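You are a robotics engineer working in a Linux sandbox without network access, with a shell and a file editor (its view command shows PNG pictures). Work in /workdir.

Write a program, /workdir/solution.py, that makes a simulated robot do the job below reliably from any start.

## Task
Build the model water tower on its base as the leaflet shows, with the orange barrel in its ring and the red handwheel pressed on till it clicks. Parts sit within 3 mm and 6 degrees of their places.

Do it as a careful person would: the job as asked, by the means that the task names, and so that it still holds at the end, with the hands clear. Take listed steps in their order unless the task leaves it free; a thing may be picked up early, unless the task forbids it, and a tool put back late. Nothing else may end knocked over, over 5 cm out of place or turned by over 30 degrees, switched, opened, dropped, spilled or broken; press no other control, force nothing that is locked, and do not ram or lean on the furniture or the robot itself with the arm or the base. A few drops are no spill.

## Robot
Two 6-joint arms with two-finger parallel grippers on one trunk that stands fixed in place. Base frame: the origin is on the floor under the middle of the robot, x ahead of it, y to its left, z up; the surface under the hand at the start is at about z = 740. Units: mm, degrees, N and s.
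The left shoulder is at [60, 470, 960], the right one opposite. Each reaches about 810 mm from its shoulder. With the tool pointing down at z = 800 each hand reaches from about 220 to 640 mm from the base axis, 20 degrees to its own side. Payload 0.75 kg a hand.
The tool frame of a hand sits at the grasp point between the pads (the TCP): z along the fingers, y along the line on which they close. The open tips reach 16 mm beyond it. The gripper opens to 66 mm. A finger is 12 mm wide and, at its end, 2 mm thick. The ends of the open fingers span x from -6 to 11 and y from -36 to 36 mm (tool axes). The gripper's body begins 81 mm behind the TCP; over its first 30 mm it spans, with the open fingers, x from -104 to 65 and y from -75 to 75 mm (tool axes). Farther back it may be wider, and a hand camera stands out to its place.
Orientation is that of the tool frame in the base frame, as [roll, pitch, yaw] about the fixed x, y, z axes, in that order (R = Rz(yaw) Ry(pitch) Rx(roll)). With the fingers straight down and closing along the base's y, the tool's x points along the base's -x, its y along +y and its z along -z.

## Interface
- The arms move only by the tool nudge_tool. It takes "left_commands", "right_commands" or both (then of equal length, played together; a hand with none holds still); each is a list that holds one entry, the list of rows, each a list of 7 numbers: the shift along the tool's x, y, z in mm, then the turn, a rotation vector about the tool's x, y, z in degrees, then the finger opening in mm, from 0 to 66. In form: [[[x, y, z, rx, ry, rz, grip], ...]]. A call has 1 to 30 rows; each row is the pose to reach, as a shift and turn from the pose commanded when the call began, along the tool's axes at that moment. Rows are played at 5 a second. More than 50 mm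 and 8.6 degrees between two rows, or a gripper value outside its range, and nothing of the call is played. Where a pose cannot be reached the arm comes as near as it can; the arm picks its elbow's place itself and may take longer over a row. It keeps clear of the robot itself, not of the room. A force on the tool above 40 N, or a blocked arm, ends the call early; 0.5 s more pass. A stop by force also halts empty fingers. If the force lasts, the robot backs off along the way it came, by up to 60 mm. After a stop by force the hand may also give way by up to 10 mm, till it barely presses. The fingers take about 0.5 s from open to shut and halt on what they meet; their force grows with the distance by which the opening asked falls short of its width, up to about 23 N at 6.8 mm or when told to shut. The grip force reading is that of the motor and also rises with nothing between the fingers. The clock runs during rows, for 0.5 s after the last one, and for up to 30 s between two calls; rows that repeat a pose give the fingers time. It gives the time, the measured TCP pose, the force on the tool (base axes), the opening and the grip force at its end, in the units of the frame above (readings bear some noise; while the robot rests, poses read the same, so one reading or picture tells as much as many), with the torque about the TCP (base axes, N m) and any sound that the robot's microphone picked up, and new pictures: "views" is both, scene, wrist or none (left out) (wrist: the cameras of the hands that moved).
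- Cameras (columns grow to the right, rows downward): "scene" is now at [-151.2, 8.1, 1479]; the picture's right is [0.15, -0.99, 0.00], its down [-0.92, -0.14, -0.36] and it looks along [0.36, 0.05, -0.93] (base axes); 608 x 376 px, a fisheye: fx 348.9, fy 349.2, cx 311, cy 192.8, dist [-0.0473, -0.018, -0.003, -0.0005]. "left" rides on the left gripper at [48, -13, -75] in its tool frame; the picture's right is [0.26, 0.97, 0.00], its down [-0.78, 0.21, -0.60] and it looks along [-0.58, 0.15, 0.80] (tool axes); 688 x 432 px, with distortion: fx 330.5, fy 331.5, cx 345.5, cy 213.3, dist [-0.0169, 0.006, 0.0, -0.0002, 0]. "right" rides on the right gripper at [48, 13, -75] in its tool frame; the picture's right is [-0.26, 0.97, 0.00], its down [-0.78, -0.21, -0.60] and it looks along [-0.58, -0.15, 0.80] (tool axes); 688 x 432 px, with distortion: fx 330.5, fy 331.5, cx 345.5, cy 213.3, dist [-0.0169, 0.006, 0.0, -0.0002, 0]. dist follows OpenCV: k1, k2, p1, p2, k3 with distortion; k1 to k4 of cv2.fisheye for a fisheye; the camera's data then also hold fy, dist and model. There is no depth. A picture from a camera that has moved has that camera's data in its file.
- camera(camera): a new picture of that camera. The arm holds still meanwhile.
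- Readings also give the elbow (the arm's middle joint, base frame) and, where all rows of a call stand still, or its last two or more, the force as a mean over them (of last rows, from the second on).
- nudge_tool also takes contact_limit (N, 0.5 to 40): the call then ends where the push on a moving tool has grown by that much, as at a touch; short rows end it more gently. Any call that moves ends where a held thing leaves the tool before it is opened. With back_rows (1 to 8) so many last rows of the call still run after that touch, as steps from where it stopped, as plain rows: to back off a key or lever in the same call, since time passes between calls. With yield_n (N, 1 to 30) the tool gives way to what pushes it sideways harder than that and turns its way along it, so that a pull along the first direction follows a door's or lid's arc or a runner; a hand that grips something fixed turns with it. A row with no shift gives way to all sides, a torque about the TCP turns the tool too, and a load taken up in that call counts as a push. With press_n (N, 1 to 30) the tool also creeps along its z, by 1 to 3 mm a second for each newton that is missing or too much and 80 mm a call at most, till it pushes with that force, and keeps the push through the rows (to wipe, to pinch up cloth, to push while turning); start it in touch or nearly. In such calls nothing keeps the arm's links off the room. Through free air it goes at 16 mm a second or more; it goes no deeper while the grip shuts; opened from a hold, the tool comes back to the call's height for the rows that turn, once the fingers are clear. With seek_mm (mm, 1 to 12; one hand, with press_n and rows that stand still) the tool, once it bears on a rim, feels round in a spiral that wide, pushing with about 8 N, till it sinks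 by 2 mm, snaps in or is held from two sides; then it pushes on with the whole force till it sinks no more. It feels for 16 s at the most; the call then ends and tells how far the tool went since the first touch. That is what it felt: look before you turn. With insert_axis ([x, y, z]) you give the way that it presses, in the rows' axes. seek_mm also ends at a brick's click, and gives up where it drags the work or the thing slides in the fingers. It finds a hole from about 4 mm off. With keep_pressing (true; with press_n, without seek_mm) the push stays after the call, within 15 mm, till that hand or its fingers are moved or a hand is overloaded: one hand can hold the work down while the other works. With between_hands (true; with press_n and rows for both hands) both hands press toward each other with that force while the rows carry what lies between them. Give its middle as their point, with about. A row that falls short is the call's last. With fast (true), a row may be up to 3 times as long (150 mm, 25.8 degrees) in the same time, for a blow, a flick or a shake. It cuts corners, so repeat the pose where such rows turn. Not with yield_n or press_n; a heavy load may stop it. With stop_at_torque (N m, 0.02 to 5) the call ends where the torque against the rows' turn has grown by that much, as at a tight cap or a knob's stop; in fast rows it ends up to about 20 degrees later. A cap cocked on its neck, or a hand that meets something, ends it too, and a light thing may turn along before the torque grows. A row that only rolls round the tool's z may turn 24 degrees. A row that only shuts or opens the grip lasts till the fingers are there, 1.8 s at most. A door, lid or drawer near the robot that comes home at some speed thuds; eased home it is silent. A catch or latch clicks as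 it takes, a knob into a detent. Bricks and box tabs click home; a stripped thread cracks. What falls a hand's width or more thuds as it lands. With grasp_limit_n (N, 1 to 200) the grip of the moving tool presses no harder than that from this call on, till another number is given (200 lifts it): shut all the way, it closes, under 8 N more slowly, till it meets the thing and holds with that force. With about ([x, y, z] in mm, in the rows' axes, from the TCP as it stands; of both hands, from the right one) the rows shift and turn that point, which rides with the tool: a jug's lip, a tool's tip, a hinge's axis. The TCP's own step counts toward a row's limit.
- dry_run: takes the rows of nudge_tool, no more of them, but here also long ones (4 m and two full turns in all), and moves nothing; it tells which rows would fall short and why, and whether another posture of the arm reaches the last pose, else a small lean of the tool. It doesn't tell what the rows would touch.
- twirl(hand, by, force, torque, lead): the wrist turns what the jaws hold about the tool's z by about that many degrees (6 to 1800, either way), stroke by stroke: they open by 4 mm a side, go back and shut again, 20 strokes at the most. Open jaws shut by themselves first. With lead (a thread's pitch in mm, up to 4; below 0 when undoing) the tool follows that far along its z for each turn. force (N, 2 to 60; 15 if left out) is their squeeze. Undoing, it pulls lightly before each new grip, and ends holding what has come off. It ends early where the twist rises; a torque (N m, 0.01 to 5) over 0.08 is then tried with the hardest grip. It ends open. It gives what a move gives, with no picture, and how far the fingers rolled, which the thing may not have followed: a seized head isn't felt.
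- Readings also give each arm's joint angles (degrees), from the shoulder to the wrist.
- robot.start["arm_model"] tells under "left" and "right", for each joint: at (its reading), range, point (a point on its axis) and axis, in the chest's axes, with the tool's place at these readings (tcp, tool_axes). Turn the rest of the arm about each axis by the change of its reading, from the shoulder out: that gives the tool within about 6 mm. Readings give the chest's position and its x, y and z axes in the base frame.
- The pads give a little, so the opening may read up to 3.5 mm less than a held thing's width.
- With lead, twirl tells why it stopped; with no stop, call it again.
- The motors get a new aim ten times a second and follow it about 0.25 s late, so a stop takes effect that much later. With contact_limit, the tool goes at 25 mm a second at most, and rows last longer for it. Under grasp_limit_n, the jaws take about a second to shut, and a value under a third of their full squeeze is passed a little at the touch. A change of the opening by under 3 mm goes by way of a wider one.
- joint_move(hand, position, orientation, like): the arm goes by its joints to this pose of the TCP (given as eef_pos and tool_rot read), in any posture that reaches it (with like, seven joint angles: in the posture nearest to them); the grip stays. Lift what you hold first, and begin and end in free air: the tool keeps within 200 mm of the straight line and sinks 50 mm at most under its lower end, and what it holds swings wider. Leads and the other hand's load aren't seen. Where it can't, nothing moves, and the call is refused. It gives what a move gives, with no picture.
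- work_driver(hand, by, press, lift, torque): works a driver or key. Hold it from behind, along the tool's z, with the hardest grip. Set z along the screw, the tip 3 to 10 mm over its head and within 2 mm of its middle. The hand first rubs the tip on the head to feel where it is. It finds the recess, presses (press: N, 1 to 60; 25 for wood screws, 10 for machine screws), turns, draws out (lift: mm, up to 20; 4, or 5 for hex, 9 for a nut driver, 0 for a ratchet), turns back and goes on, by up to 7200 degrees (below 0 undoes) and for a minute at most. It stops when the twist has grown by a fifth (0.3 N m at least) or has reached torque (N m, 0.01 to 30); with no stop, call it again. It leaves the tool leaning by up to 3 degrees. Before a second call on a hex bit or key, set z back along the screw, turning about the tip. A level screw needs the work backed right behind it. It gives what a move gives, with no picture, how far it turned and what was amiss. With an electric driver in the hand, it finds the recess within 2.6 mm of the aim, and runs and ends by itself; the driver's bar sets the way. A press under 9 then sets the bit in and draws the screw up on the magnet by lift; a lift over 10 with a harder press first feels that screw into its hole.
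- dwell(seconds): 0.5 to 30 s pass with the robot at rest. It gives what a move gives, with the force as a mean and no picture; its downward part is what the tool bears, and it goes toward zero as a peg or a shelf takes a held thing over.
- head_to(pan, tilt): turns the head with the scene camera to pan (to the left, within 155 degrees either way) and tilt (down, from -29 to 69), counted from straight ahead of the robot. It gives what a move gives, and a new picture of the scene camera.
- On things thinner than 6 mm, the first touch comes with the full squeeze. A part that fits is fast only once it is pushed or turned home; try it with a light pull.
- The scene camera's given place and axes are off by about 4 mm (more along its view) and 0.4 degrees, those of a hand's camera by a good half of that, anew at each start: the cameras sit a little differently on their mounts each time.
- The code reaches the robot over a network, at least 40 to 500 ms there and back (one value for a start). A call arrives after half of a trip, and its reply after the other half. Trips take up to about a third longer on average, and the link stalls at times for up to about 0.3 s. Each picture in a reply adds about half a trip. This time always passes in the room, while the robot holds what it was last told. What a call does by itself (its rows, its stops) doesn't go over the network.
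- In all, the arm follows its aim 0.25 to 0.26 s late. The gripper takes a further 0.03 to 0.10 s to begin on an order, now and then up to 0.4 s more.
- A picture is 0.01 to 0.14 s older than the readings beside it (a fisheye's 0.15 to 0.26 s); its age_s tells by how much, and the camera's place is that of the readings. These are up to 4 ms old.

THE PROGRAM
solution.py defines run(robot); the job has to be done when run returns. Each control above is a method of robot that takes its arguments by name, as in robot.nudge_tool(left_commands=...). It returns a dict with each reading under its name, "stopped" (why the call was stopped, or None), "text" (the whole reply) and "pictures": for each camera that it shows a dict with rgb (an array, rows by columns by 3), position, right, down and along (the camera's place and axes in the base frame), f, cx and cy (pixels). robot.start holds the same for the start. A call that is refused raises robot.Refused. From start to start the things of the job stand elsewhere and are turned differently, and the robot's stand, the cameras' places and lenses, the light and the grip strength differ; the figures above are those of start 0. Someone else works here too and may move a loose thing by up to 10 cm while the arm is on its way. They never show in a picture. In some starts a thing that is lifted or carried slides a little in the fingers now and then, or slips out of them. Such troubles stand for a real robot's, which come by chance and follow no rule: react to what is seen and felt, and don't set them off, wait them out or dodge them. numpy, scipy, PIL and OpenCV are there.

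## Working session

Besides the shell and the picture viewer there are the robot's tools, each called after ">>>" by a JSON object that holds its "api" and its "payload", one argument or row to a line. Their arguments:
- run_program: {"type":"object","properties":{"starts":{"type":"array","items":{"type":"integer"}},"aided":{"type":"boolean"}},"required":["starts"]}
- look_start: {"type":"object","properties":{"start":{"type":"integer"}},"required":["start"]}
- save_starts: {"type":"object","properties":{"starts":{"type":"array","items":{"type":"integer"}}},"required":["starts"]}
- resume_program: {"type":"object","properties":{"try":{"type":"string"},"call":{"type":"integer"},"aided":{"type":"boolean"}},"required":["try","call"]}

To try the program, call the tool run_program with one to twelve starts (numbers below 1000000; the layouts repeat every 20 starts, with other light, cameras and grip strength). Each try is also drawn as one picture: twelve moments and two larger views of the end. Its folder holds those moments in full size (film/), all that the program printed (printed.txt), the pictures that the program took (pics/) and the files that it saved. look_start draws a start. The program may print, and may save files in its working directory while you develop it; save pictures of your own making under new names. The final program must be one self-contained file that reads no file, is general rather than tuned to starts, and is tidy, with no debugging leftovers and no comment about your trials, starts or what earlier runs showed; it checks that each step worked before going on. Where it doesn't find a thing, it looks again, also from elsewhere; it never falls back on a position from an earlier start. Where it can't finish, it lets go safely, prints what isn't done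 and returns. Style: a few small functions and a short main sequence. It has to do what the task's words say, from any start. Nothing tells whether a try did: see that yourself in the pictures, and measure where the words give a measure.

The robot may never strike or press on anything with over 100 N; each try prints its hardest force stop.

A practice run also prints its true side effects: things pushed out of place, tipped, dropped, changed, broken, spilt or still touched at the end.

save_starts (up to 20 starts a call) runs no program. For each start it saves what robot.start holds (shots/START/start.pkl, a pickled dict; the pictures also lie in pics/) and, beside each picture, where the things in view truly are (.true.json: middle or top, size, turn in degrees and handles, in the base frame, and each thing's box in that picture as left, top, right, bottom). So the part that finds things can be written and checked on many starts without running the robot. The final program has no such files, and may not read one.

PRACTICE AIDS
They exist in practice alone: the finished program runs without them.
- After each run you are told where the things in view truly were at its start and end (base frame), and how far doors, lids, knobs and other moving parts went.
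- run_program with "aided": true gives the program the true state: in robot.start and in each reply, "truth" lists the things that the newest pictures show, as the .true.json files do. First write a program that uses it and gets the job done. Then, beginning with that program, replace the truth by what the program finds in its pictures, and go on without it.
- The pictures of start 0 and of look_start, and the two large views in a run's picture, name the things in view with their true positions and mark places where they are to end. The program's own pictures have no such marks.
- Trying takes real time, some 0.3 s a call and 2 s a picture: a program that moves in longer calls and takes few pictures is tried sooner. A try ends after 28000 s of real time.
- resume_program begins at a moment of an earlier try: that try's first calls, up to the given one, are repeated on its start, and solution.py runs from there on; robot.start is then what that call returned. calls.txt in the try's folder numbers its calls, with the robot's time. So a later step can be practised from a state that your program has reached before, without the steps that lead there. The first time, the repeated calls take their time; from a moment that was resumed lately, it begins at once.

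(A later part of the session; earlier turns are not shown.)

```bash
cd /workdir/dev; cat vis.py tools.py m_base.py mont.py; cat calib.py
```

```text
from geom import *


# ---------------------------------------------------------------- pictures

class View:
    """One picture with its lens, its colour gradients and what may hide things in it."""

    def __init__(self, picture):
        self.rgb = picture['rgb']
        self.focal = np.array([picture['f'], picture['fy']])
        self.centre = np.array([picture['cx'], picture['cy']])
        self.dist, self.fisheye = picture['dist'], picture['model'] == 'fisheye'
        self.size = np.array(self.rgb.shape[1::-1])
        self.smooth = cv2.GaussianBlur(self.rgb.astype(np.float32), (0, 0), 0.7)
        tones = cv2.transform(self.smooth, np.float32([[0.33, 0.34, 0.33], [0.7, -0.7, 0], [0.35, 0.35, -0.7]]))
        tones[..., 1:] = cv2.GaussianBlur(tones[..., 1:], (0, 0), 0.7)
        level = cv2.GaussianBlur(tones[..., 0], (0, 0), 7)[..., None] + 15
        self.slopes = [cv2.Sobel(tones, cv2.CV_32F, dx, 1 - dx, scale=1 / 8) / level for dx in (1, 0)]
        self.floor = max(0.018, 2.2 * np.median(norm(self.slopes[0][::4, ::4], axis=2)))
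        self.screens = []
        self.edge_maps = None

    def project(self, points):
        x, y, z = np.moveaxis(points, -1, 0)
        z = np.maximum(z, 1.0)
        x, y, k = x / z, y / z, self.dist
        rr = x * x + y * y
        if self.fisheye:
            r = np.sqrt(rr) + 1e-9
            a = np.arctan(r)
            gain = a * (1 + k[0] * a ** 2 + k[1] * a ** 4 + k[2] * a ** 6 + k[3] * a ** 8) / r
            flat = x * gain, y * gain
        else:
            rr = np.minimum(rr, 3)
            gain = 1 + k[0] * rr + k[1] * rr ** 2 + k[4] * rr ** 3
            flat = (x * gain + 2 * k[2] * x * y + k[3] * (rr + 2 * x * x),
                    y * gain + 2 * k[3] * x * y + k[2] * (rr + 2 * y * y))
        return np.stack(flat, -1) * self.focal + self.centre

    def inside(self, pixels, border=4):
        return ((pixels > border) & (pixels < self.size - 1 - border)).all(-1)

    def strength(self, slope_x, slope_y, nx, ny):
        """How clear an edge with the normal (nx, ny) is, 0 to 1, with its raw and its signed contrast."""
        across = slope_x * nx + slope_y * ny
        power = (across ** 2).sum(-1)
        stray = ((slope_y * nx - slope_x * ny) ** 2).sum(-1)
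        return power / (power + 4 * stray + self.floor ** 2), np.sqrt(power), across[..., 0]

    def maps(self):
        """Edge strength for each of eight directions, on the ridges of the contrast only."""
        if self.edge_maps is None:
            self.edge_maps = []
            for a in np.arange(8) * np.pi / 8:
                nx, ny = np.float32([np.cos(a), np.sin(a)])
                clear, contrast, _ = self.strength(*self.slopes, nx, ny)
                ahead, behind = (cv2.warpAffine(contrast, np.float32([[1, 0, s * nx], [0, 1, s * ny]]),
                                                tuple(self.size)) for s in (1, -1))
                ridge = clear * ((contrast >= ahead) & (contrast >= behind))
                self.edge_maps.append(cv2.GaussianBlur(ridge, (0, 0), 1.5))
            self.edge_maps = np.array(self.edge_maps)
        return self.edge_maps


def lookup(image, pixels):
    return cv2.remap(image, pixels.astype(np.float32), None, cv2.INTER_LINEAR, borderMode=cv2.BORDER_REPLICATE)


def visible(view, shape, T, screens, limit=450):
    """Indices of the edge points of a shape at T (camera frame) that the view should show."""
    eye = inv(T)[:3, 3]
    front = np.einsum('nkj,nj->nk', shape.normals, eye - shape.points) > 0
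    faces = front.sum(1)
    shown = np.select([shape.kind == SMOOTH, shape.kind == GROOVE], [faces == 1, faces == 2], faces > 0)
    index = np.flatnonzero(shown)
    index = index[view.inside(view.project(apply(T, shape.points[index])))]
    index = index[np.unique(np.linspace(0, len(index) - 1, min(len(index), 2 * limit)).astype(int))]
    for i, hull in enumerate(shape.hulls):
        index = index[(shape.owner[index] == i) | ~hull.hides(eye, shape.points[index], -0.25)]
    for hulls, place, margin in screens:
        back = inv(place)
        for hull in hulls:
            index = index[~hull.hides(back[:3, 3], apply(back @ T, shape.points[index]), margin)]
    return index[np.unique(np.linspace(0, len(index) - 1, min(len(index), limit)).astype(int))]


def outline(view, shape, index, T):
    """Pixels and normals of edge points, their motion with the pose, and which side should be brighter."""
    local = shape.points[index]
    points = apply(T, local)
    pixels = view.project(points)
    motion = np.stack([view.project(points + 0.1 * axis) - pixels for axis in T[:3, :3].T], -1) * 10
    normal = unit(np.einsum('nij,nj->ni', motion, shape.along[index]))[:, ::-1] * [1, -1]
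    shift = np.einsum('ni,nij->nj', normal, motion)
    faces = shape.normals[index]
    facing = np.einsum('nkj,nj->nk', faces, unit(inv(T)[:3, 3] - local))
    swap = faces[:, 0, 2] > faces[:, 1, 2]
    upper, lower = np.where(swap[:, None, None], faces, faces[:, ::-1]).transpose(1, 0, 2)
    onto_upper = upper * (upper * lower).sum(1, keepdims=True) - lower
    known = (upper[:, 2] - lower[:, 2] > 0.25) & ((facing.min(1) > 0.1) & (shape.kind[index] == RIDGE)
                                                  | (shape.kind[index] == MOUTH))
    brighter = np.sign((shift * onto_upper).sum(1)) * known
    return pixels, normal, np.c_[shift, np.radians(np.cross(local, shift))], brighter


def edge_peaks(view, pixels, normal, brighter, reach):
    """Offsets along the normals of the picture's edges, and how clear each is."""
    offsets = np.arange(-reach - 1, reach + 2.0)
    at = pixels[:, None] + offsets[:, None] * normal[:, None]
    clear, contrast, signed = view.strength(*(lookup(s, at) for s in view.slopes),
                                            normal[:, 0, None, None], normal[:, 1, None, None])
    before, here, after = contrast[:, :-2], contrast[:, 1:-1], contrast[:, 2:]
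    peak = (here > before) & (here >= after)
    fine = np.where(peak, (after - before) / (4 * here - 2 * before - 2 * after + 1e-9), 0)
    clear = np.where(signed * brighter[:, None] < 0, 0.15 * clear, clear)
    return offsets[1:-1] + fine, clear[:, 1:-1] * peak


def refine(view, shape, index, prior, stiffness, T, widths=(2.5, 1.6, 1.1, 0.8)):
    """Pulls the edges of a shape onto the picture's. Gives the pose, its information and the match."""
    weight = shape.weight[index]
    worth = min(1.0, 40 / weight.sum()) / 0.4 ** 2
    for width in widths:
        pixels, normal, jacobian, brighter = outline(view, shape, index, T)
        offsets, clear = edge_peaks(view, pixels, normal, brighter, int(2.5 * width + 1))
        away, step = twist(inv(prior) @ T), np.zeros(6)
        for _ in range(3):
            pull = clear * np.exp(-0.5 * ((offsets - (jacobian @ step)[:, None]) / width) ** 2)
            match = pull.max(1)
            pull = pull ** 2 * (weight / ((pull ** 2).sum(1) + 0.08))[:, None] * worth / max(1, width) ** 2
            information = jacobian.T @ (jacobian * pull.sum(1)[:, None])
            step = np.linalg.solve(information + stiffness, jacobian.T @ (pull * offsets).sum(1) - stiffness @ away)
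        T = T @ moved(step)
    return T, information, match @ weight / weight.sum()


def likely_shifts(view, shape, index, T, spread, count):
    """Steps from T, within its spread, that shift the outline onto many edges."""
    pixels, normal, _, _ = outline(view, shape, index[::len(index) // 200 + 1], T)
    middle = shape.points[index].mean(0, keepdims=True)
    spot = view.project(apply(T, middle))[0]
    motion = np.array([view.project(apply(T @ moved(0.1 * d), middle))[0] - spot for d in np.eye(6)]).T * 10
    scatter = motion @ spread @ motion.T + 1e-3 * np.eye(2)
    reach = np.minimum(3 * np.sqrt(np.diag(scatter)), 70).astype(int)
    if reach.max() < 3:
        return []
    grid = np.stack(np.meshgrid(*(np.arange(-r, r + 1, 2) for r in reach + reach % 2)), -1)
    at = np.clip(pixels.round().astype(int) + grid[:, :, None], 0, view.size - 1)
    bins = np.round(np.arctan2(normal[:, 1], normal[:, 0]) / np.pi * 8).astype(int) % 8
    score = view.maps()[bins, at[..., 1], at[..., 0]].mean(-1).astype(np.float32)
    score *= np.exp(-0.015 * np.einsum('...i,ij,...j', grid, inv(scatter), grid)).astype(np.float32)
    tops = score == cv2.dilate(score, np.ones((3, 3)))
    best = grid[tops][np.argsort(-score[tops])[:count]]
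    return list(best @ (spread @ motion.T @ inv(scatter)).T)


def fit(view, shape, prior, spread, screens=(), starts=(np.eye(4),), count=3):
    """The best pose of a shape near a prior one (camera frame): pose, information, match, points used."""
    stiffness = inv(spread)
    found = []
    for start in starts:
        T = prior @ start
        index = visible(view, shape, T, screens)
        if len(index) < 20:
            continue
        for step in [np.zeros(6)] + likely_shifts(view, shape, index, T, spread, count):
            result, _, match = refine(view, shape, index, prior, stiffness, T @ moved(step), (2.5, 1.6, 1.1))
            away = twist(inv(prior) @ result)
            found.append((match - 0.003 * away @ stiffness @ away, result))
    if found:
        T = max(found, key=lambda f: f[0])[1]
        index = visible(view, shape, T, screens)
        if len(index) >= 20:
            return *refine(view, shape, index, prior, stiffness, T, (2.0, 1.3, 0.9, 0.8)), len(index)
    return prior, np.zeros((6, 6)), 0.0, 0
import sys,json,pickle,glob
sys.path.insert(0,'/workdir/dev')
from vis import *
import kin
np.set_printoptions(precision=2,suppress=True,linewidth=200)
def loadpic(f):
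    f=f.replace('.png','');d=json.load(open(f+'.json'));d['rgb']=cv2.imread(f+'.png')[:,:,::-1].copy();return d
def draw(view,items,zoom=3,box=None,size=None,flip=True,screens=(),gain=1.0):
    pts=[]
    for shape,T in items:
        i=visible(view,shape,T,screens,3000)
        if len(i): pts.append(view.project(apply(T,shape.points[i])))
    P=np.vstack(pts) if pts else np.array([[0,0],view.size-1.])
    if box is None: box=np.r_[np.maximum(P.min(0)-15,0),np.minimum(P.max(0)+15,view.size)].astype(int)
    box=np.array(box)
    if size: zoom=size/max(box[2:]-box[:2])
    im=cv2.resize(np.clip(view.rgb[box[1]:box[3],box[0]:box[2],::-1]*gain,0,255).astype(np.uint8),None,fx=zoom,fy=zoom,interpolation=cv2.INTER_CUBIC)
    for p in ((P-box[:2]+.5)*zoom-.5).round().astype(int):
        if 0<=p[0]<im.shape[1]-1 and 0<=p[1]<im.shape[0]-1: im[p[1]:p[1]+2,p[0]:p[0]+2]=(255,255,0) if pts else 0
    return im[::-1,::-1].copy() if flip else im
def sheet(ims,cols,out='/workdir/dev/v/a.png'):
    H=max(i.shape[0] for i in ims);W=max(i.shape[1] for i in ims)
    ims=[cv2.copyMakeBorder(i,0,H-i.shape[0],0,W-i.shape[1],0) for i in ims]
    while len(ims)%cols: ims.append(ims[0]*0)
    cv2.imwrite(out,np.vstack([np.hstack(ims[i:i+cols]) for i in range(0,len(ims),cols)]))
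def tune(build,params,free,obs,rounds=3,spread=np.diag([3,3,3,2,2,2.])**2,quiet=False):
    """obs: list of [view,T,screens]; refines params and poses together"""
    params=dict(params)
    for rd in range(rounds):
        S=build(**params);dP=[]
        for k in free:
            S2=build(**dict(params,**{k:params[k]+.05}))
            a=np.concatenate([s.start for s in S2.solids]);b=np.concatenate([s.end for s in S2.solids])
            dP.append((a[S.edge]*(1-S.share)+b[S.edge]*S.share-S.points)/.05 if len(a)==sum(len(s.start) for s in S.solids) else 0*S.points)
        dP=np.stack(dP,-1);H=np.eye(len(free))*10;g=np.zeros(len(free));ms=[]
        for o in obs:
            v,T,scr=o[:3];i=visible(v,S,T,scr,1500)
            if len(i)<20: continue
            o[1],_,m=refine(v,S,i,T,inv(spread),T,(1.6,1.1));ms.append(m)
            px,n,J,br=outline(v,S,i,o[1]);w=1.6 if rd<rounds-3 else 1.0
            off,cl=edge_peaks(v,px,n,br,5);pull=(cl*np.exp(-.5*(off/w)**2))**2;pull/=pull.sum(1)[:,None]+.08
            W=pull.sum(1);Wr=(pull*off).sum(1);Jp=np.einsum('nj,njk->nk',J[:,:3],dP[i])
            A=J.T@(J*W[:,None])+inv(spread)*.1;B=J.T@(Jp*W[:,None]);K=np.linalg.solve(A,B)
            H+=Jp.T@(Jp*W[:,None])-B.T@K;g+=Jp.T@Wr-K.T@(J.T@Wr)
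        for k,d in zip(free,np.linalg.solve(H,g)): params[k]+=np.clip(d*1.3,-.5,.5)
    if not quiet: print('match',np.mean(ms).round(3),len(ms),{k:round(float(params[k]),2) for k in free})
    return params
from tools import *
def socket(paint,z0,z1,outer,mouth,hole,sink,box=None,at=(0,0,0),w=1):
    return Solid(paint,[(outer,z0),(outer,z1),(mouth,z1),(hole,z1-sink),(hole,z0)],box,at,weight=w)
def base(p=35,z0=14,zs=35,so=10.2,sm=7.3,sh=5.5,sk=2,zo=32.5,oo=10.5,om=7.3,oh=5.5,ok=2,ly=-57.5,zl=27.5,la=9,lo=6,lm=4,lh=2.5,lk=1.5,rx=-73,ry=-33,zr=22,ro=15,rm=12.5,vx=73,vy=-30,vw=10.5,zv=31,sr=3,zp=39,pr=3,pz=17,px=60):
    S=[socket('stone',z0,zs,so,sm,sh,sk,(0,0),(x,y,0)) for x in(-p,p) for y in(-p,p)]
    S+=[socket('stone',z0,zo,oo,om,oh,ok),socket('stone',z0,zl,lo,lm,lh,lk,(la,0),(0,ly,0)),
        Solid('stone',[(ro,z0),(ro,zr),(rm,zr),(rm,z0)],None,(rx,ry,0)),
        Solid('green',[(vw,z0),(vw,zv)],(0,0),(vx,vy,0)),Solid('steel',[(sr,zv),(sr,zp)],None,(vx,vy,0)),
        Solid('blue',[(pr,10),(pr,px)],None,(0,0,pz),(0,90,0))]
    return Shape(S)
import inspect
defaults=lambda f:{k:v.default for k,v in inspect.signature(f).parameters.items()}
if __name__=='__main__':
    Ts=pickle.load(open('dev/ba0.pkl','rb'))
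    obs=[[View(loadpic(f'runs/005_start13/pics/{k}_right')),T@pose([0,0,-5]),()] for k,T in Ts.items()]
    P=defaults(base);P=tune(base,P,[k for k in P if k not in('p','zs','px')],obs,12)
    pickle.dump(P,open('dev/p_base.pkl','wb'))
    sheet([draw(o[0],[(base(**P),o[1])],size=680) for o in (obs[2],obs[4])],2)
import sys,cv2,numpy as np,os
# usage: mont.py out cols scale flip files...
out,cols,sc,flip=sys.argv[1],int(sys.argv[2]),float(sys.argv[3]),int(sys.argv[4])
ims=[]
for f in sys.argv[5:]:
    im=cv2.imread(f)
    if flip: im=im[::-1,::-1].copy()
    im=cv2.resize(im,None,fx=sc,fy=sc,interpolation=cv2.INTER_CUBIC if sc>1 else cv2.INTER_AREA)
    cv2.putText(im,os.path.basename(f)[:-4],(5,16),0,.55,(0,255,255),2)
    ims.append(im)
H=max(i.shape[0] for i in ims);W=max(i.shape[1] for i in ims)
ims=[cv2.copyMakeBorder(i,0,H-i.shape[0],0,W-i.shape[1],0) for i in ims]
while len(ims)%cols: ims.append(ims[0]*0)
cv2.imwrite(out,np.vstack([np.hstack(ims[i:i+cols]) for i in range(0,len(ims),cols)]))
from tools import *
from fric import load
from scipy.optimize import least_squares
meta=pickle.load(open('dev/meta7s.pkl','rb'))
def run(f,mode,verbose=False):
    M=[m for m in meta if m['f']==f]
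    L=pickle.load(open(f,'rb'))['log'];S=[l['s'] for l in L if l['tag']=='edge']
    for m,s in zip(M,S):
        h=m['h'];m['q']=kin.read_q(m['r'],h);m['G']=load(h,m['q']);m['s']=s
    mount={h:pose(np.mean([twist(inv(kin.fk(h,m['q']))@m['C'])[:3] for m in M if m['h']==h],0),np.mean([twist(inv(kin.fk(h,m['q']))@m['C'])[3:] for m in M if m['h']==h],0)) for h in kin.SH}
    for m in M: m['qq']=kin.ik(m['h'],m['C']@inv(mount[m['h']]))
    def res(x,raw=False):
        B=M[0]['B']@pose(x[:3],[0,0,x[3]]);out=[]
        for m in M:
            a=x[5:].reshape(2,-1,6)[int(m['h']=='right')]
            q=m['qq']+a[0]
            if 'flex' in mode: q=q+a[2]*m['G']*[0,.1,.2,1,1,0]
            if 'back' in mode: q=q+a[3]*m['s']
            if 'sign' in mode: q=q+a[4]*np.tanh(m['G']/.1)
            if 'gain' in mode: q=q+a[5]*np.radians(m['qq']-[0,45,60,0,60,0])
            if 'sin' in mode: q=q+a[5]*np.sin(np.radians(q))+a[6]*np.cos(np.radians(q))
            C=kin.fk(m['h'],q)@mount[m['h']]@moved(a[1])
            T=m['T'].copy();T[:3,3]*=1+x[4]/100
            e=twist(inv(T)@inv(C)@B);out.append(e if raw else e/[1,1,1,.3,.3,.3])
        if raw: return np.array(out)
        return np.r_[np.ravel(out),x[:5]/[10,10,10,1,5],(x[5:].reshape(2,7,6)/np.array([[3]*6,[3,3,3,.3,.3,.3],[3]*6,[1]*6,[1]*6,[3]*6,[3]*6])).ravel()]
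    s=least_squares(res,np.zeros(5+84),loss='soft_l1',f_scale=2,max_nfev=12)
    r=res(s.x,True);print(f[9:16],mode,'res',r[:22].std(0),r[22:].std(0),'B,scale',s.x[:5])
    if verbose: print(np.hstack(s.x[5:].reshape(2,7,6))[[0,1,2,3,4,5,6]])
if __name__=='__main__':
    f=sorted({m['f'] for m in meta})
    for mode in ('','flex','flex back','flex sign','flex gain'): run(f[0],mode)
    run(f[0],'flex back sign gain',1);run(f[2],'flex back sign gain',1)
```

```bash
cd /workdir; ls runs/005_start13/pics/*.png | tr '\n' ' '; echo; ls runs/005_start13; cat shots/13/pics/000_scene.true.json | head -c 5000
```

```text
runs/005_start13/pics/000_left.png runs/005_start13/pics/000_right.png runs/005_start13/pics/000_scene.png runs/005_start13/pics/003_right.png runs/005_start13/pics/007_left.png runs/005_start13/pics/010_left.png runs/005_start13/pics/013_left.png runs/005_start13/pics/017_left.png runs/005_start13/pics/020_left.png runs/005_start13/pics/024_left.png runs/005_start13/pics/028_left.png runs/005_start13/pics/032_right.png runs/005_start13/pics/035_right.png runs/005_start13/pics/039_right.png runs/005_start13/pics/042_right.png runs/005_start13/pics/046_right.png runs/005_start13/pics/049_right.png runs/005_start13/pics/053_right.png runs/005_start13/pics/056_right.png runs/005_start13/pics/060_right.png runs/005_start13/pics/063_right.png runs/005_start13/pics/067_right.png runs/005_start13/pics/070_right.png runs/005_start13/pics/074_right.png runs/005_start13/pics/077_right.png runs/005_start13/pics/081_right.png runs/005_start13/pics/084_right.png runs/005_start13/pics/088_right.png runs/005_start13/pics/091_right.png runs/005_start13/pics/095_right.png runs/005_start13/pics/098_right.png runs/005_start13/pics/102_right.png runs/005_start13/pics/105_right.png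 runs/005_start13/pics/109_left.png runs/005_start13/pics/112_left.png runs/005_start13/pics/116_left.png runs/005_start13/pics/119_left.png runs/005_start13/pics/122_left.png runs/005_start13/pics/126_left.png runs/005_start13/pics/129_left.png runs/005_start13/pics/133_left.png runs/005_start13/pics/136_left.png runs/005_start13/pics/139_left.png runs/005_start13/pics/143_left.png runs/005_start13/pics/146_left.png 
calls.txt
film
film.png
pics
printed.txt
solution.py
{"time_s": 0.0, "things": [{"name": "tower base", "centre": [340.0, -18.0, 759.0], "size": [201.0, 147.0, 39.0], "yaw": -180.0, "tilt": 0, "foot_top_z": [740.0, 779.0], "box": [315, 293, 376, 364]}, {"name": "tower leg", "centre": [480.0, 320.0, 805.0], "size": [16.0, 16.0, 114.0], "yaw": -90.0, "tilt": 0, "foot_top_z": [748.0, 862.0], "box": [226, 243, 236, 268]}, {"name": "tower leg", "centre": [480.0, 267.0, 805.0], "size": [16.0, 16.0, 114.0], "yaw": -90.0, "tilt": 0, "foot_top_z": [748.0, 862.0], "box": [244, 245, 254, 271]}, {"name": "tower leg", "centre": [480.0, 214.0, 805.0], "size": [16.0, 16.0, 114.0], "yaw": -90.0, "tilt": 0, "foot_top_z": [748.0, 862.0], "box": [263, 248, 271, 272]}, {"name": "tower leg", "centre": [480.0, 161.0, 805.0], "size": [16.0, 16.0, 114.0], "yaw": -90.0, "tilt": 0, "foot_top_z": [748.0, 862.0], "box": [283, 250, 290, 275]}, {"name": "grey brace frame", "centre": [465.0, -240.0, 765.0], "size": [88.0, 88.0, 18.0], "yaw": -90.0, "tilt": 0, "foot_top_z": [756.0, 774.0], "box": [411, 273, 448, 307]}, {"name": "tower platform", "centre": [503.0, -459.0, 760.0], "size": [104.0, 117.0, 22.0], "yaw": -143.0, "tilt": 7, "foot_top_z": [740.0, 780.0], "box": [472, 260, 517, 306]}, {"name": "blue standpipe", "centre": [405.0, 300.0, 816.0], "size": [10.0, 10.0, 137.0], "yaw": -90.0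, "tilt": 0, "foot_top_z": [748.0, 885.0], "box": [223, 257, 234, 289]}, {"name": "yellow model ladder", "centre": [409.0, 200.0, 815.0], "size": [22.0, 4.0, 135.0], "yaw": -90.0, "tilt": 3, "foot_top_z": [748.0, 883.0], "box": [259, 261, 272, 295]}, {"name": "green tank section", "centre": [368.0, -183.0, 769.0], "size": [56.0, 56.0, 43.0], "yaw": -28.0, "tilt": 0, "foot_top_z": [748.0, 791.0], "box": [399, 305, 424, 331]}, {"name": "cream tank section", "centre": [589.0, -274.0, 761.0], "size": [56.0, 56.0, 43.0], "yaw": 55.0, "tilt": 0, "foot_top_z": [740.0, 783.0]}, {"name": "red tank roof", "centre": [314.0, -357.0, 768.0], "size": [60.0, 60.0, 41.0], "yaw": -32.0, "tilt": 0, "foot_top_z": [748.0, 789.0], "box": [460, 325, 485, 349]}, {"name": "orange model barrel", "centre": [535.0, 304.0, 751.0], "size": [22.0, 22.0, 32.0], "yaw": -92.0, "tilt": 90, "foot_top_z": [738.0, 764.0]}, {"name": "red handwheel", "centre": [325.0, 90.0, 746.0], "size": [28.0, 28.0, 12.0], "yaw": -102.0, "tilt": 0, "foot_top_z": [740.0, 752.0], "box": [299, 321, 310, 332]}, {"name": "girder board", "centre": [405.0, 240.0, 753.0], "size": [220.0, 220.0, 26.0], "yaw": -90.0, "tilt": 0, "foot_top_z": [740.0, 766.0], "box": [202, 259, 301, 336]}, {"name": "water tower leaflet", "centre": [682.0, 73.0, 873.0], "size": [420.0, 193.0, 265.0], "yaw": -85.0, "tilt": 0, "foot_top_z": [740.0, 1005.0], "box": [256, 153, 400, 257]}]}
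```

View /workdir/start0/pics/000_scene.png

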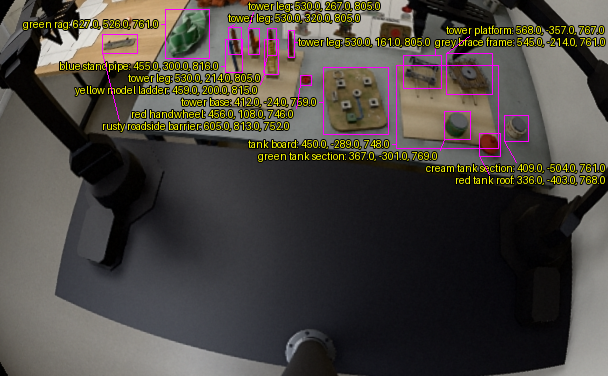

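```bash
cd /workdir; P=runs/005_start13/pics; python dev/mont.py dev/v/a.png 2 1.3 1 $P/070_right.png $P/074_right.png $P/077_right.png $P/081_right.png $P/084_right.png $P/088_right.png; python dev/mont.py dev/v/b.png 2 1.3 1 $P/091_right.png $P/095_right.png $P/098_right.png $P/102_right.png $P/105_right.png $P/109_left.png
```

```text
(no output)
```

View /workdir/dev/v/a.png

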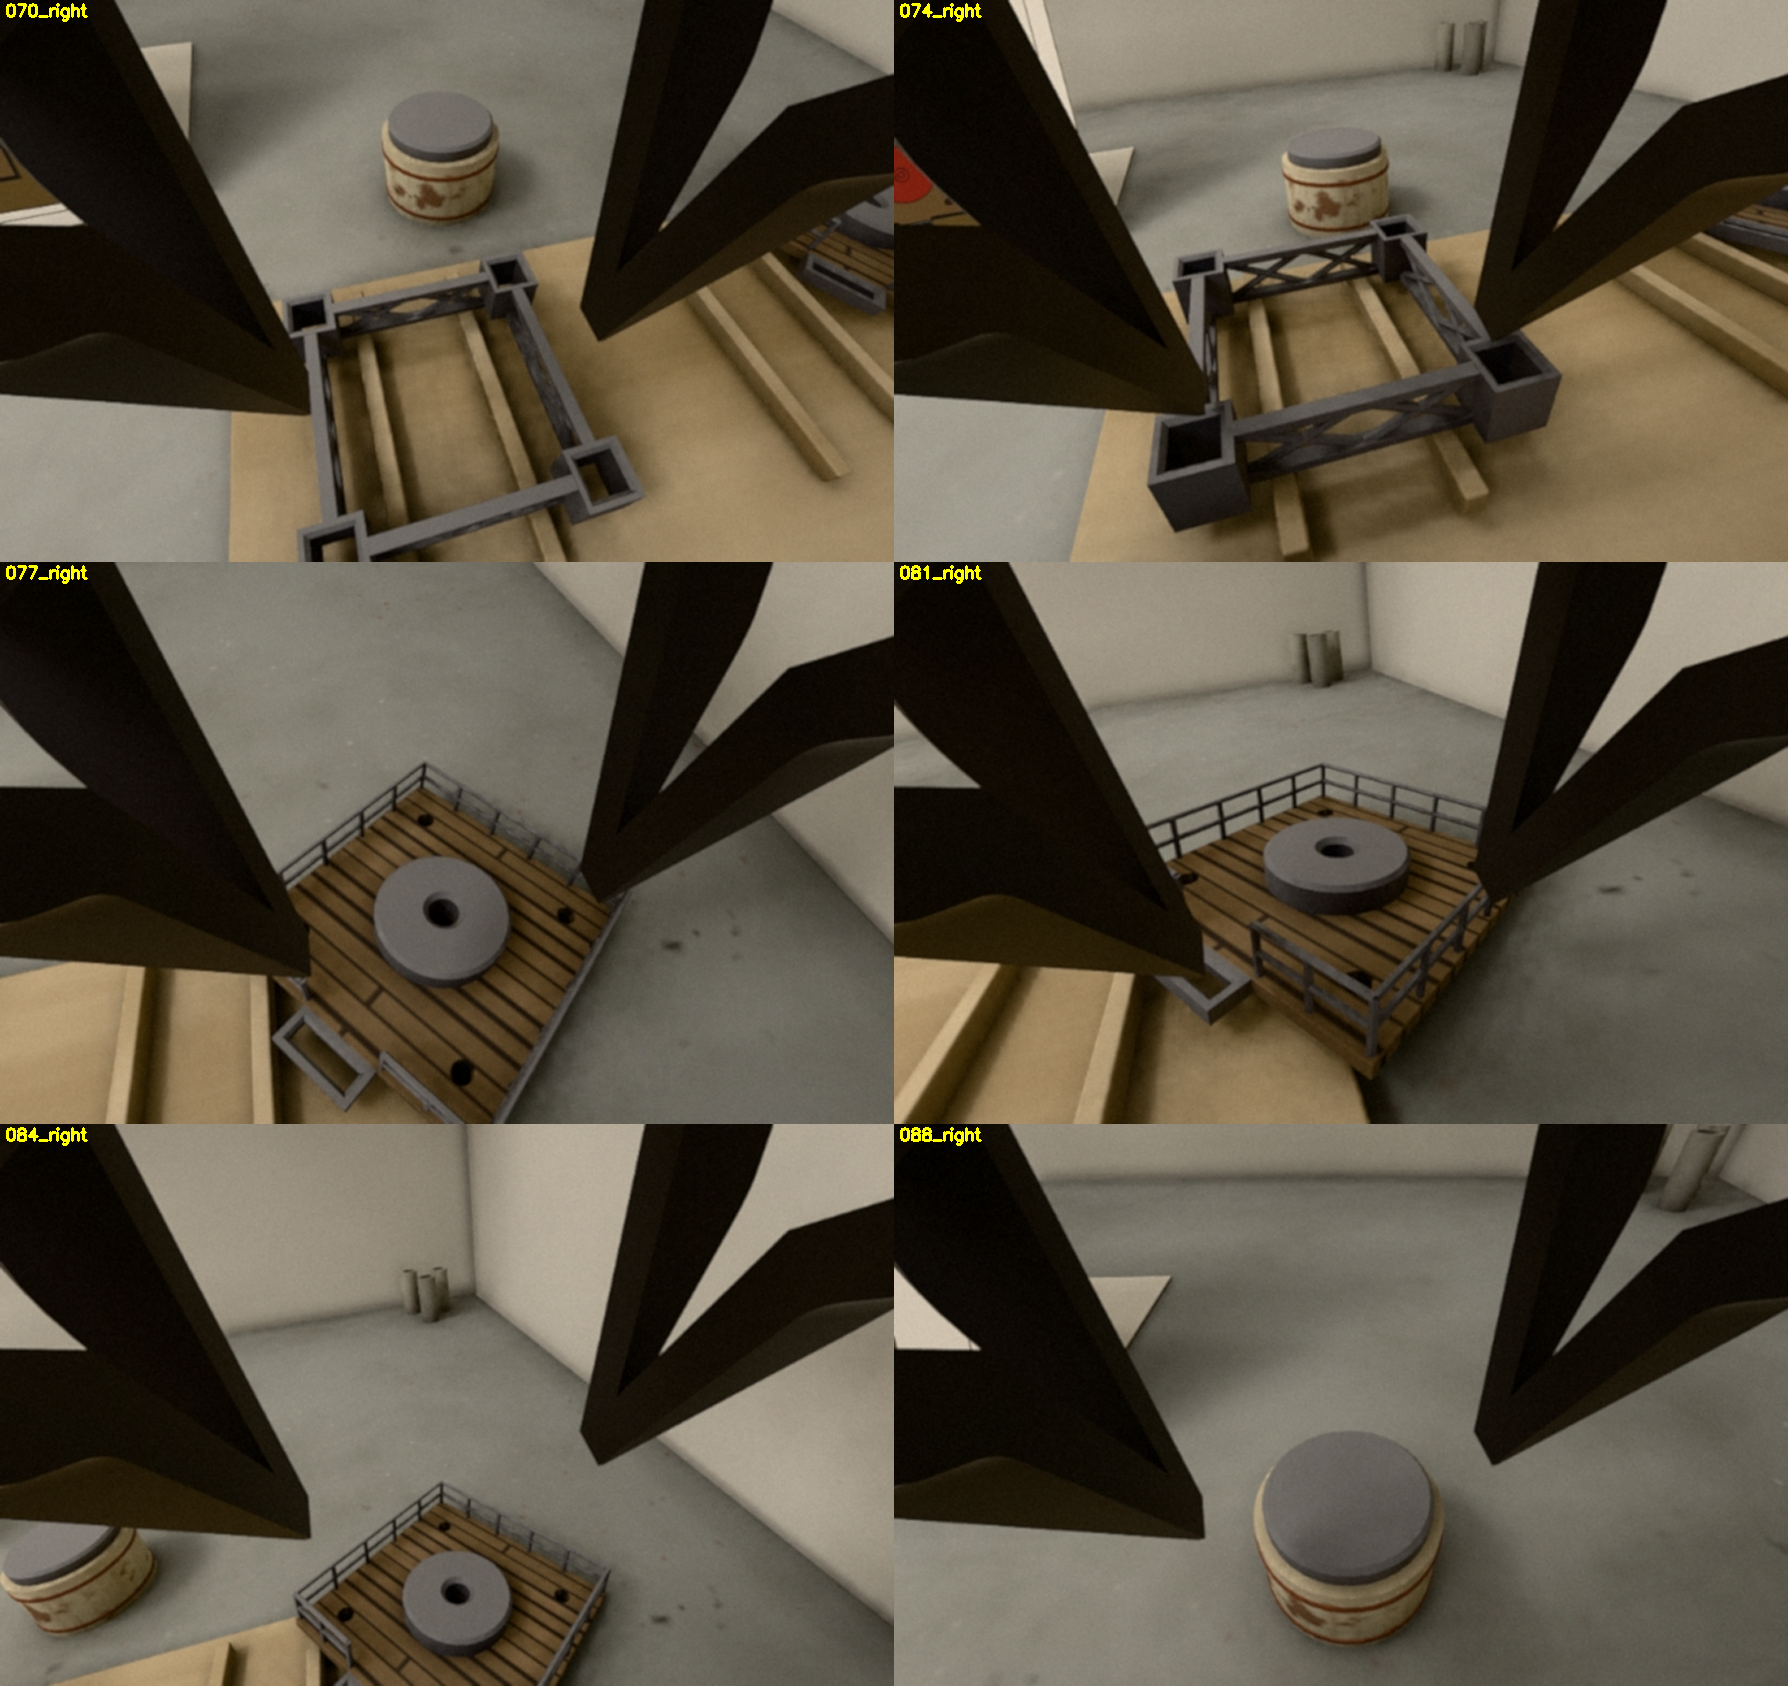

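View /workdir/dev/v/b.png

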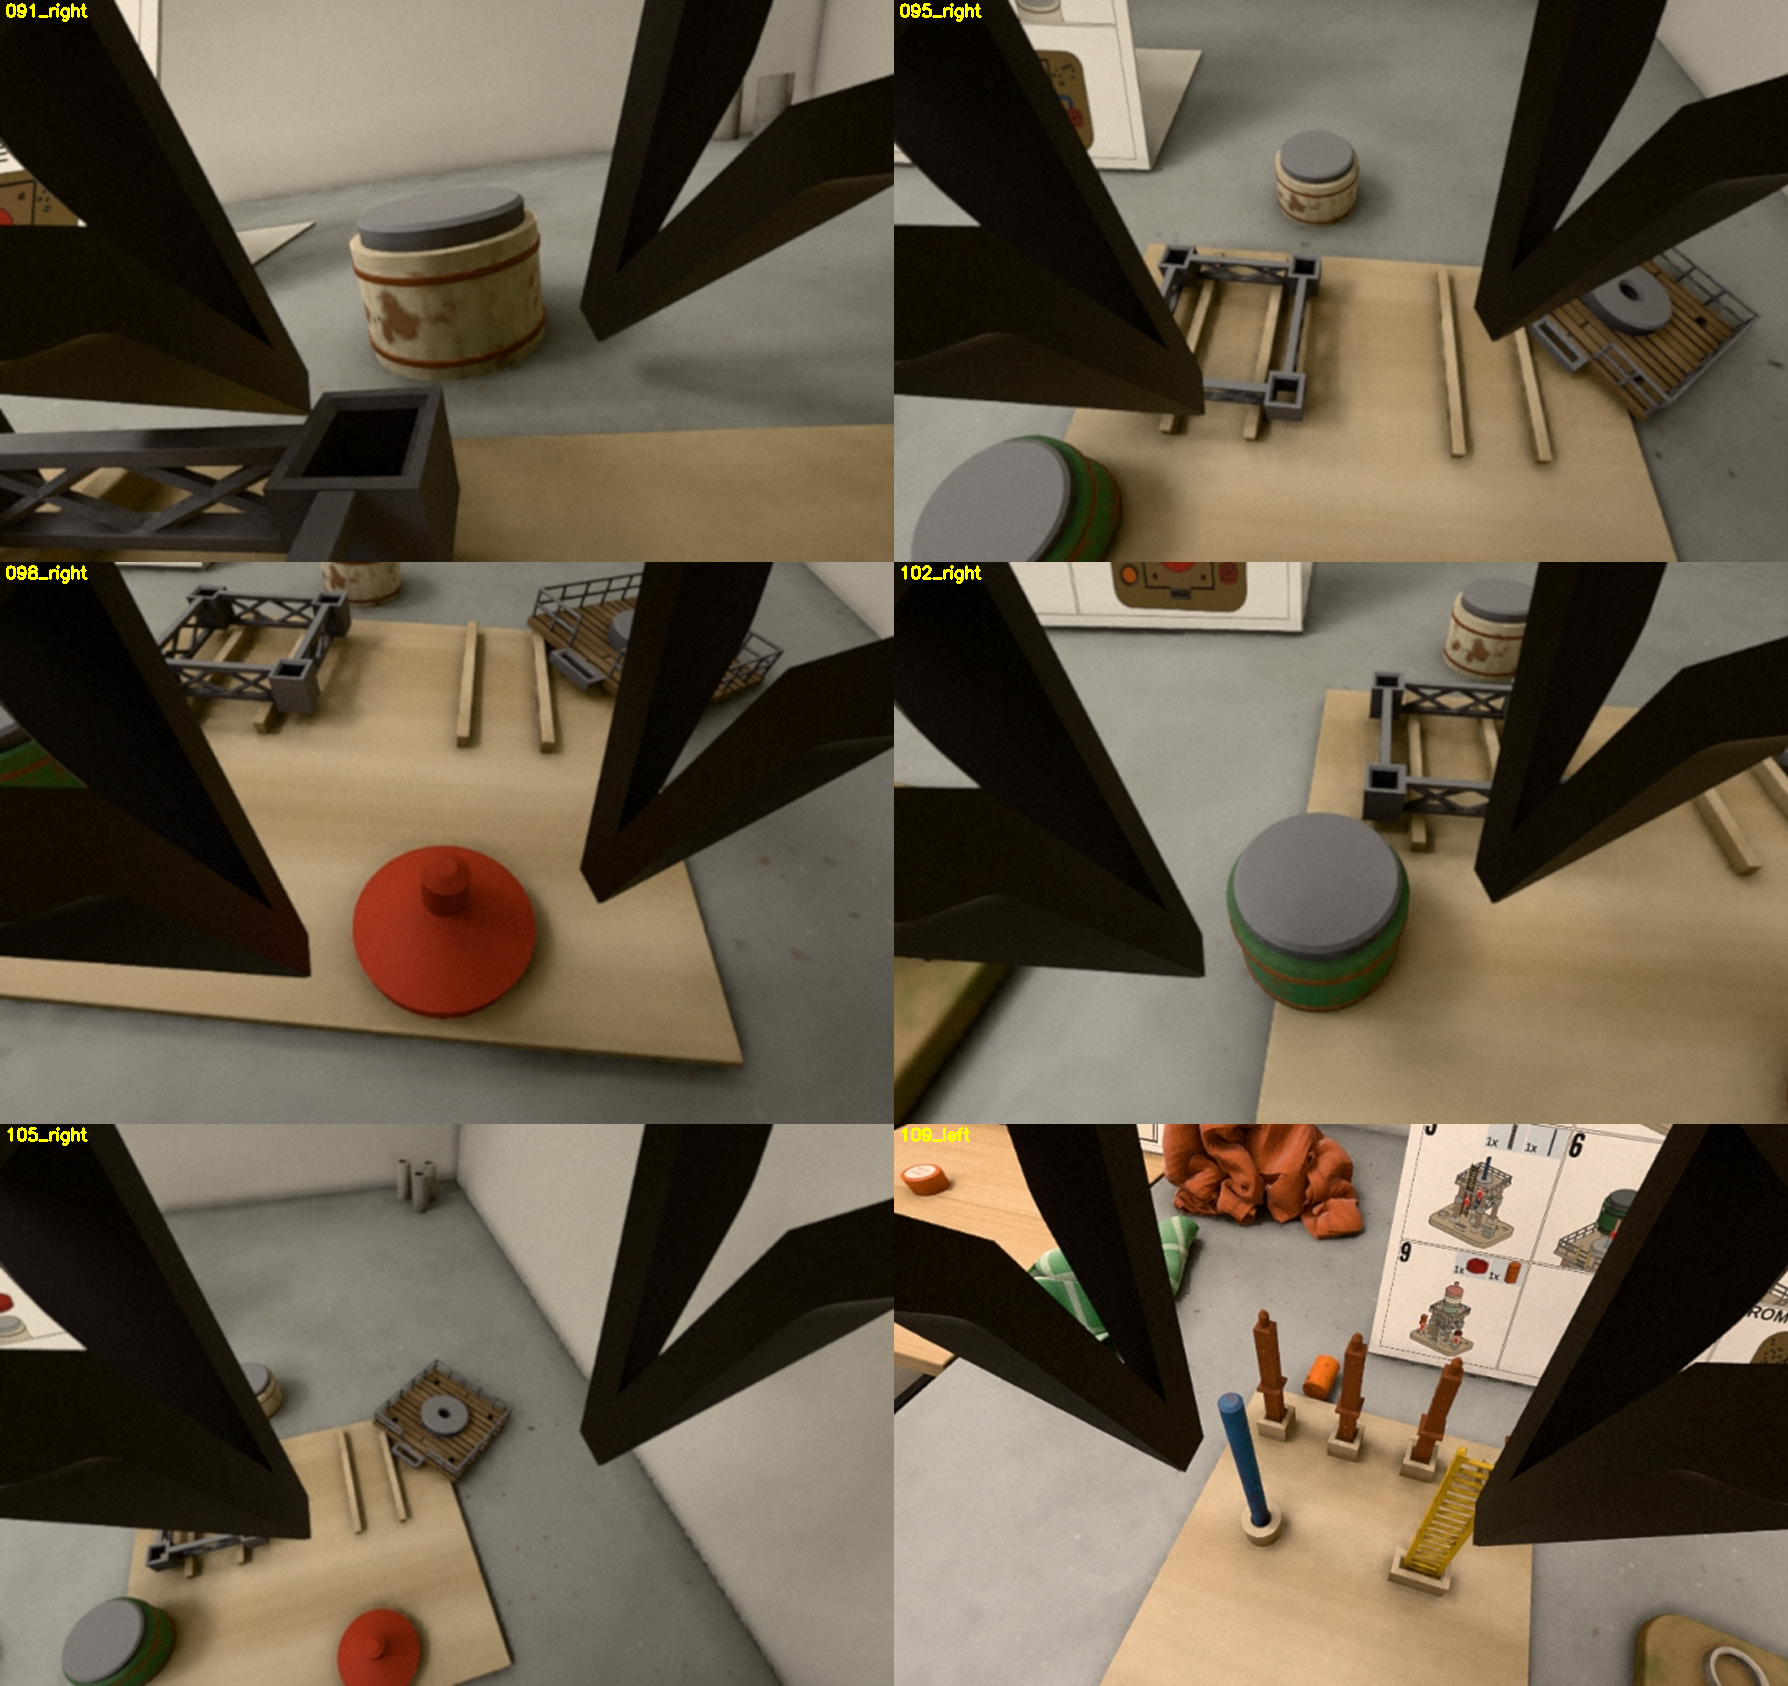

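```bash
cd /workdir; P=runs/005_start13/pics; python dev/mont.py dev/v/a.png 3 0.95 1 $P/112_left.png $P/116_left.png $P/119_left.png $P/122_left.png $P/126_left.png $P/129_left.png $P/133_left.png $P/136_left.png $P/139_left.png $P/143_left.png $P/146_left.png $P/046_right.png
```

```text
(no output)
```

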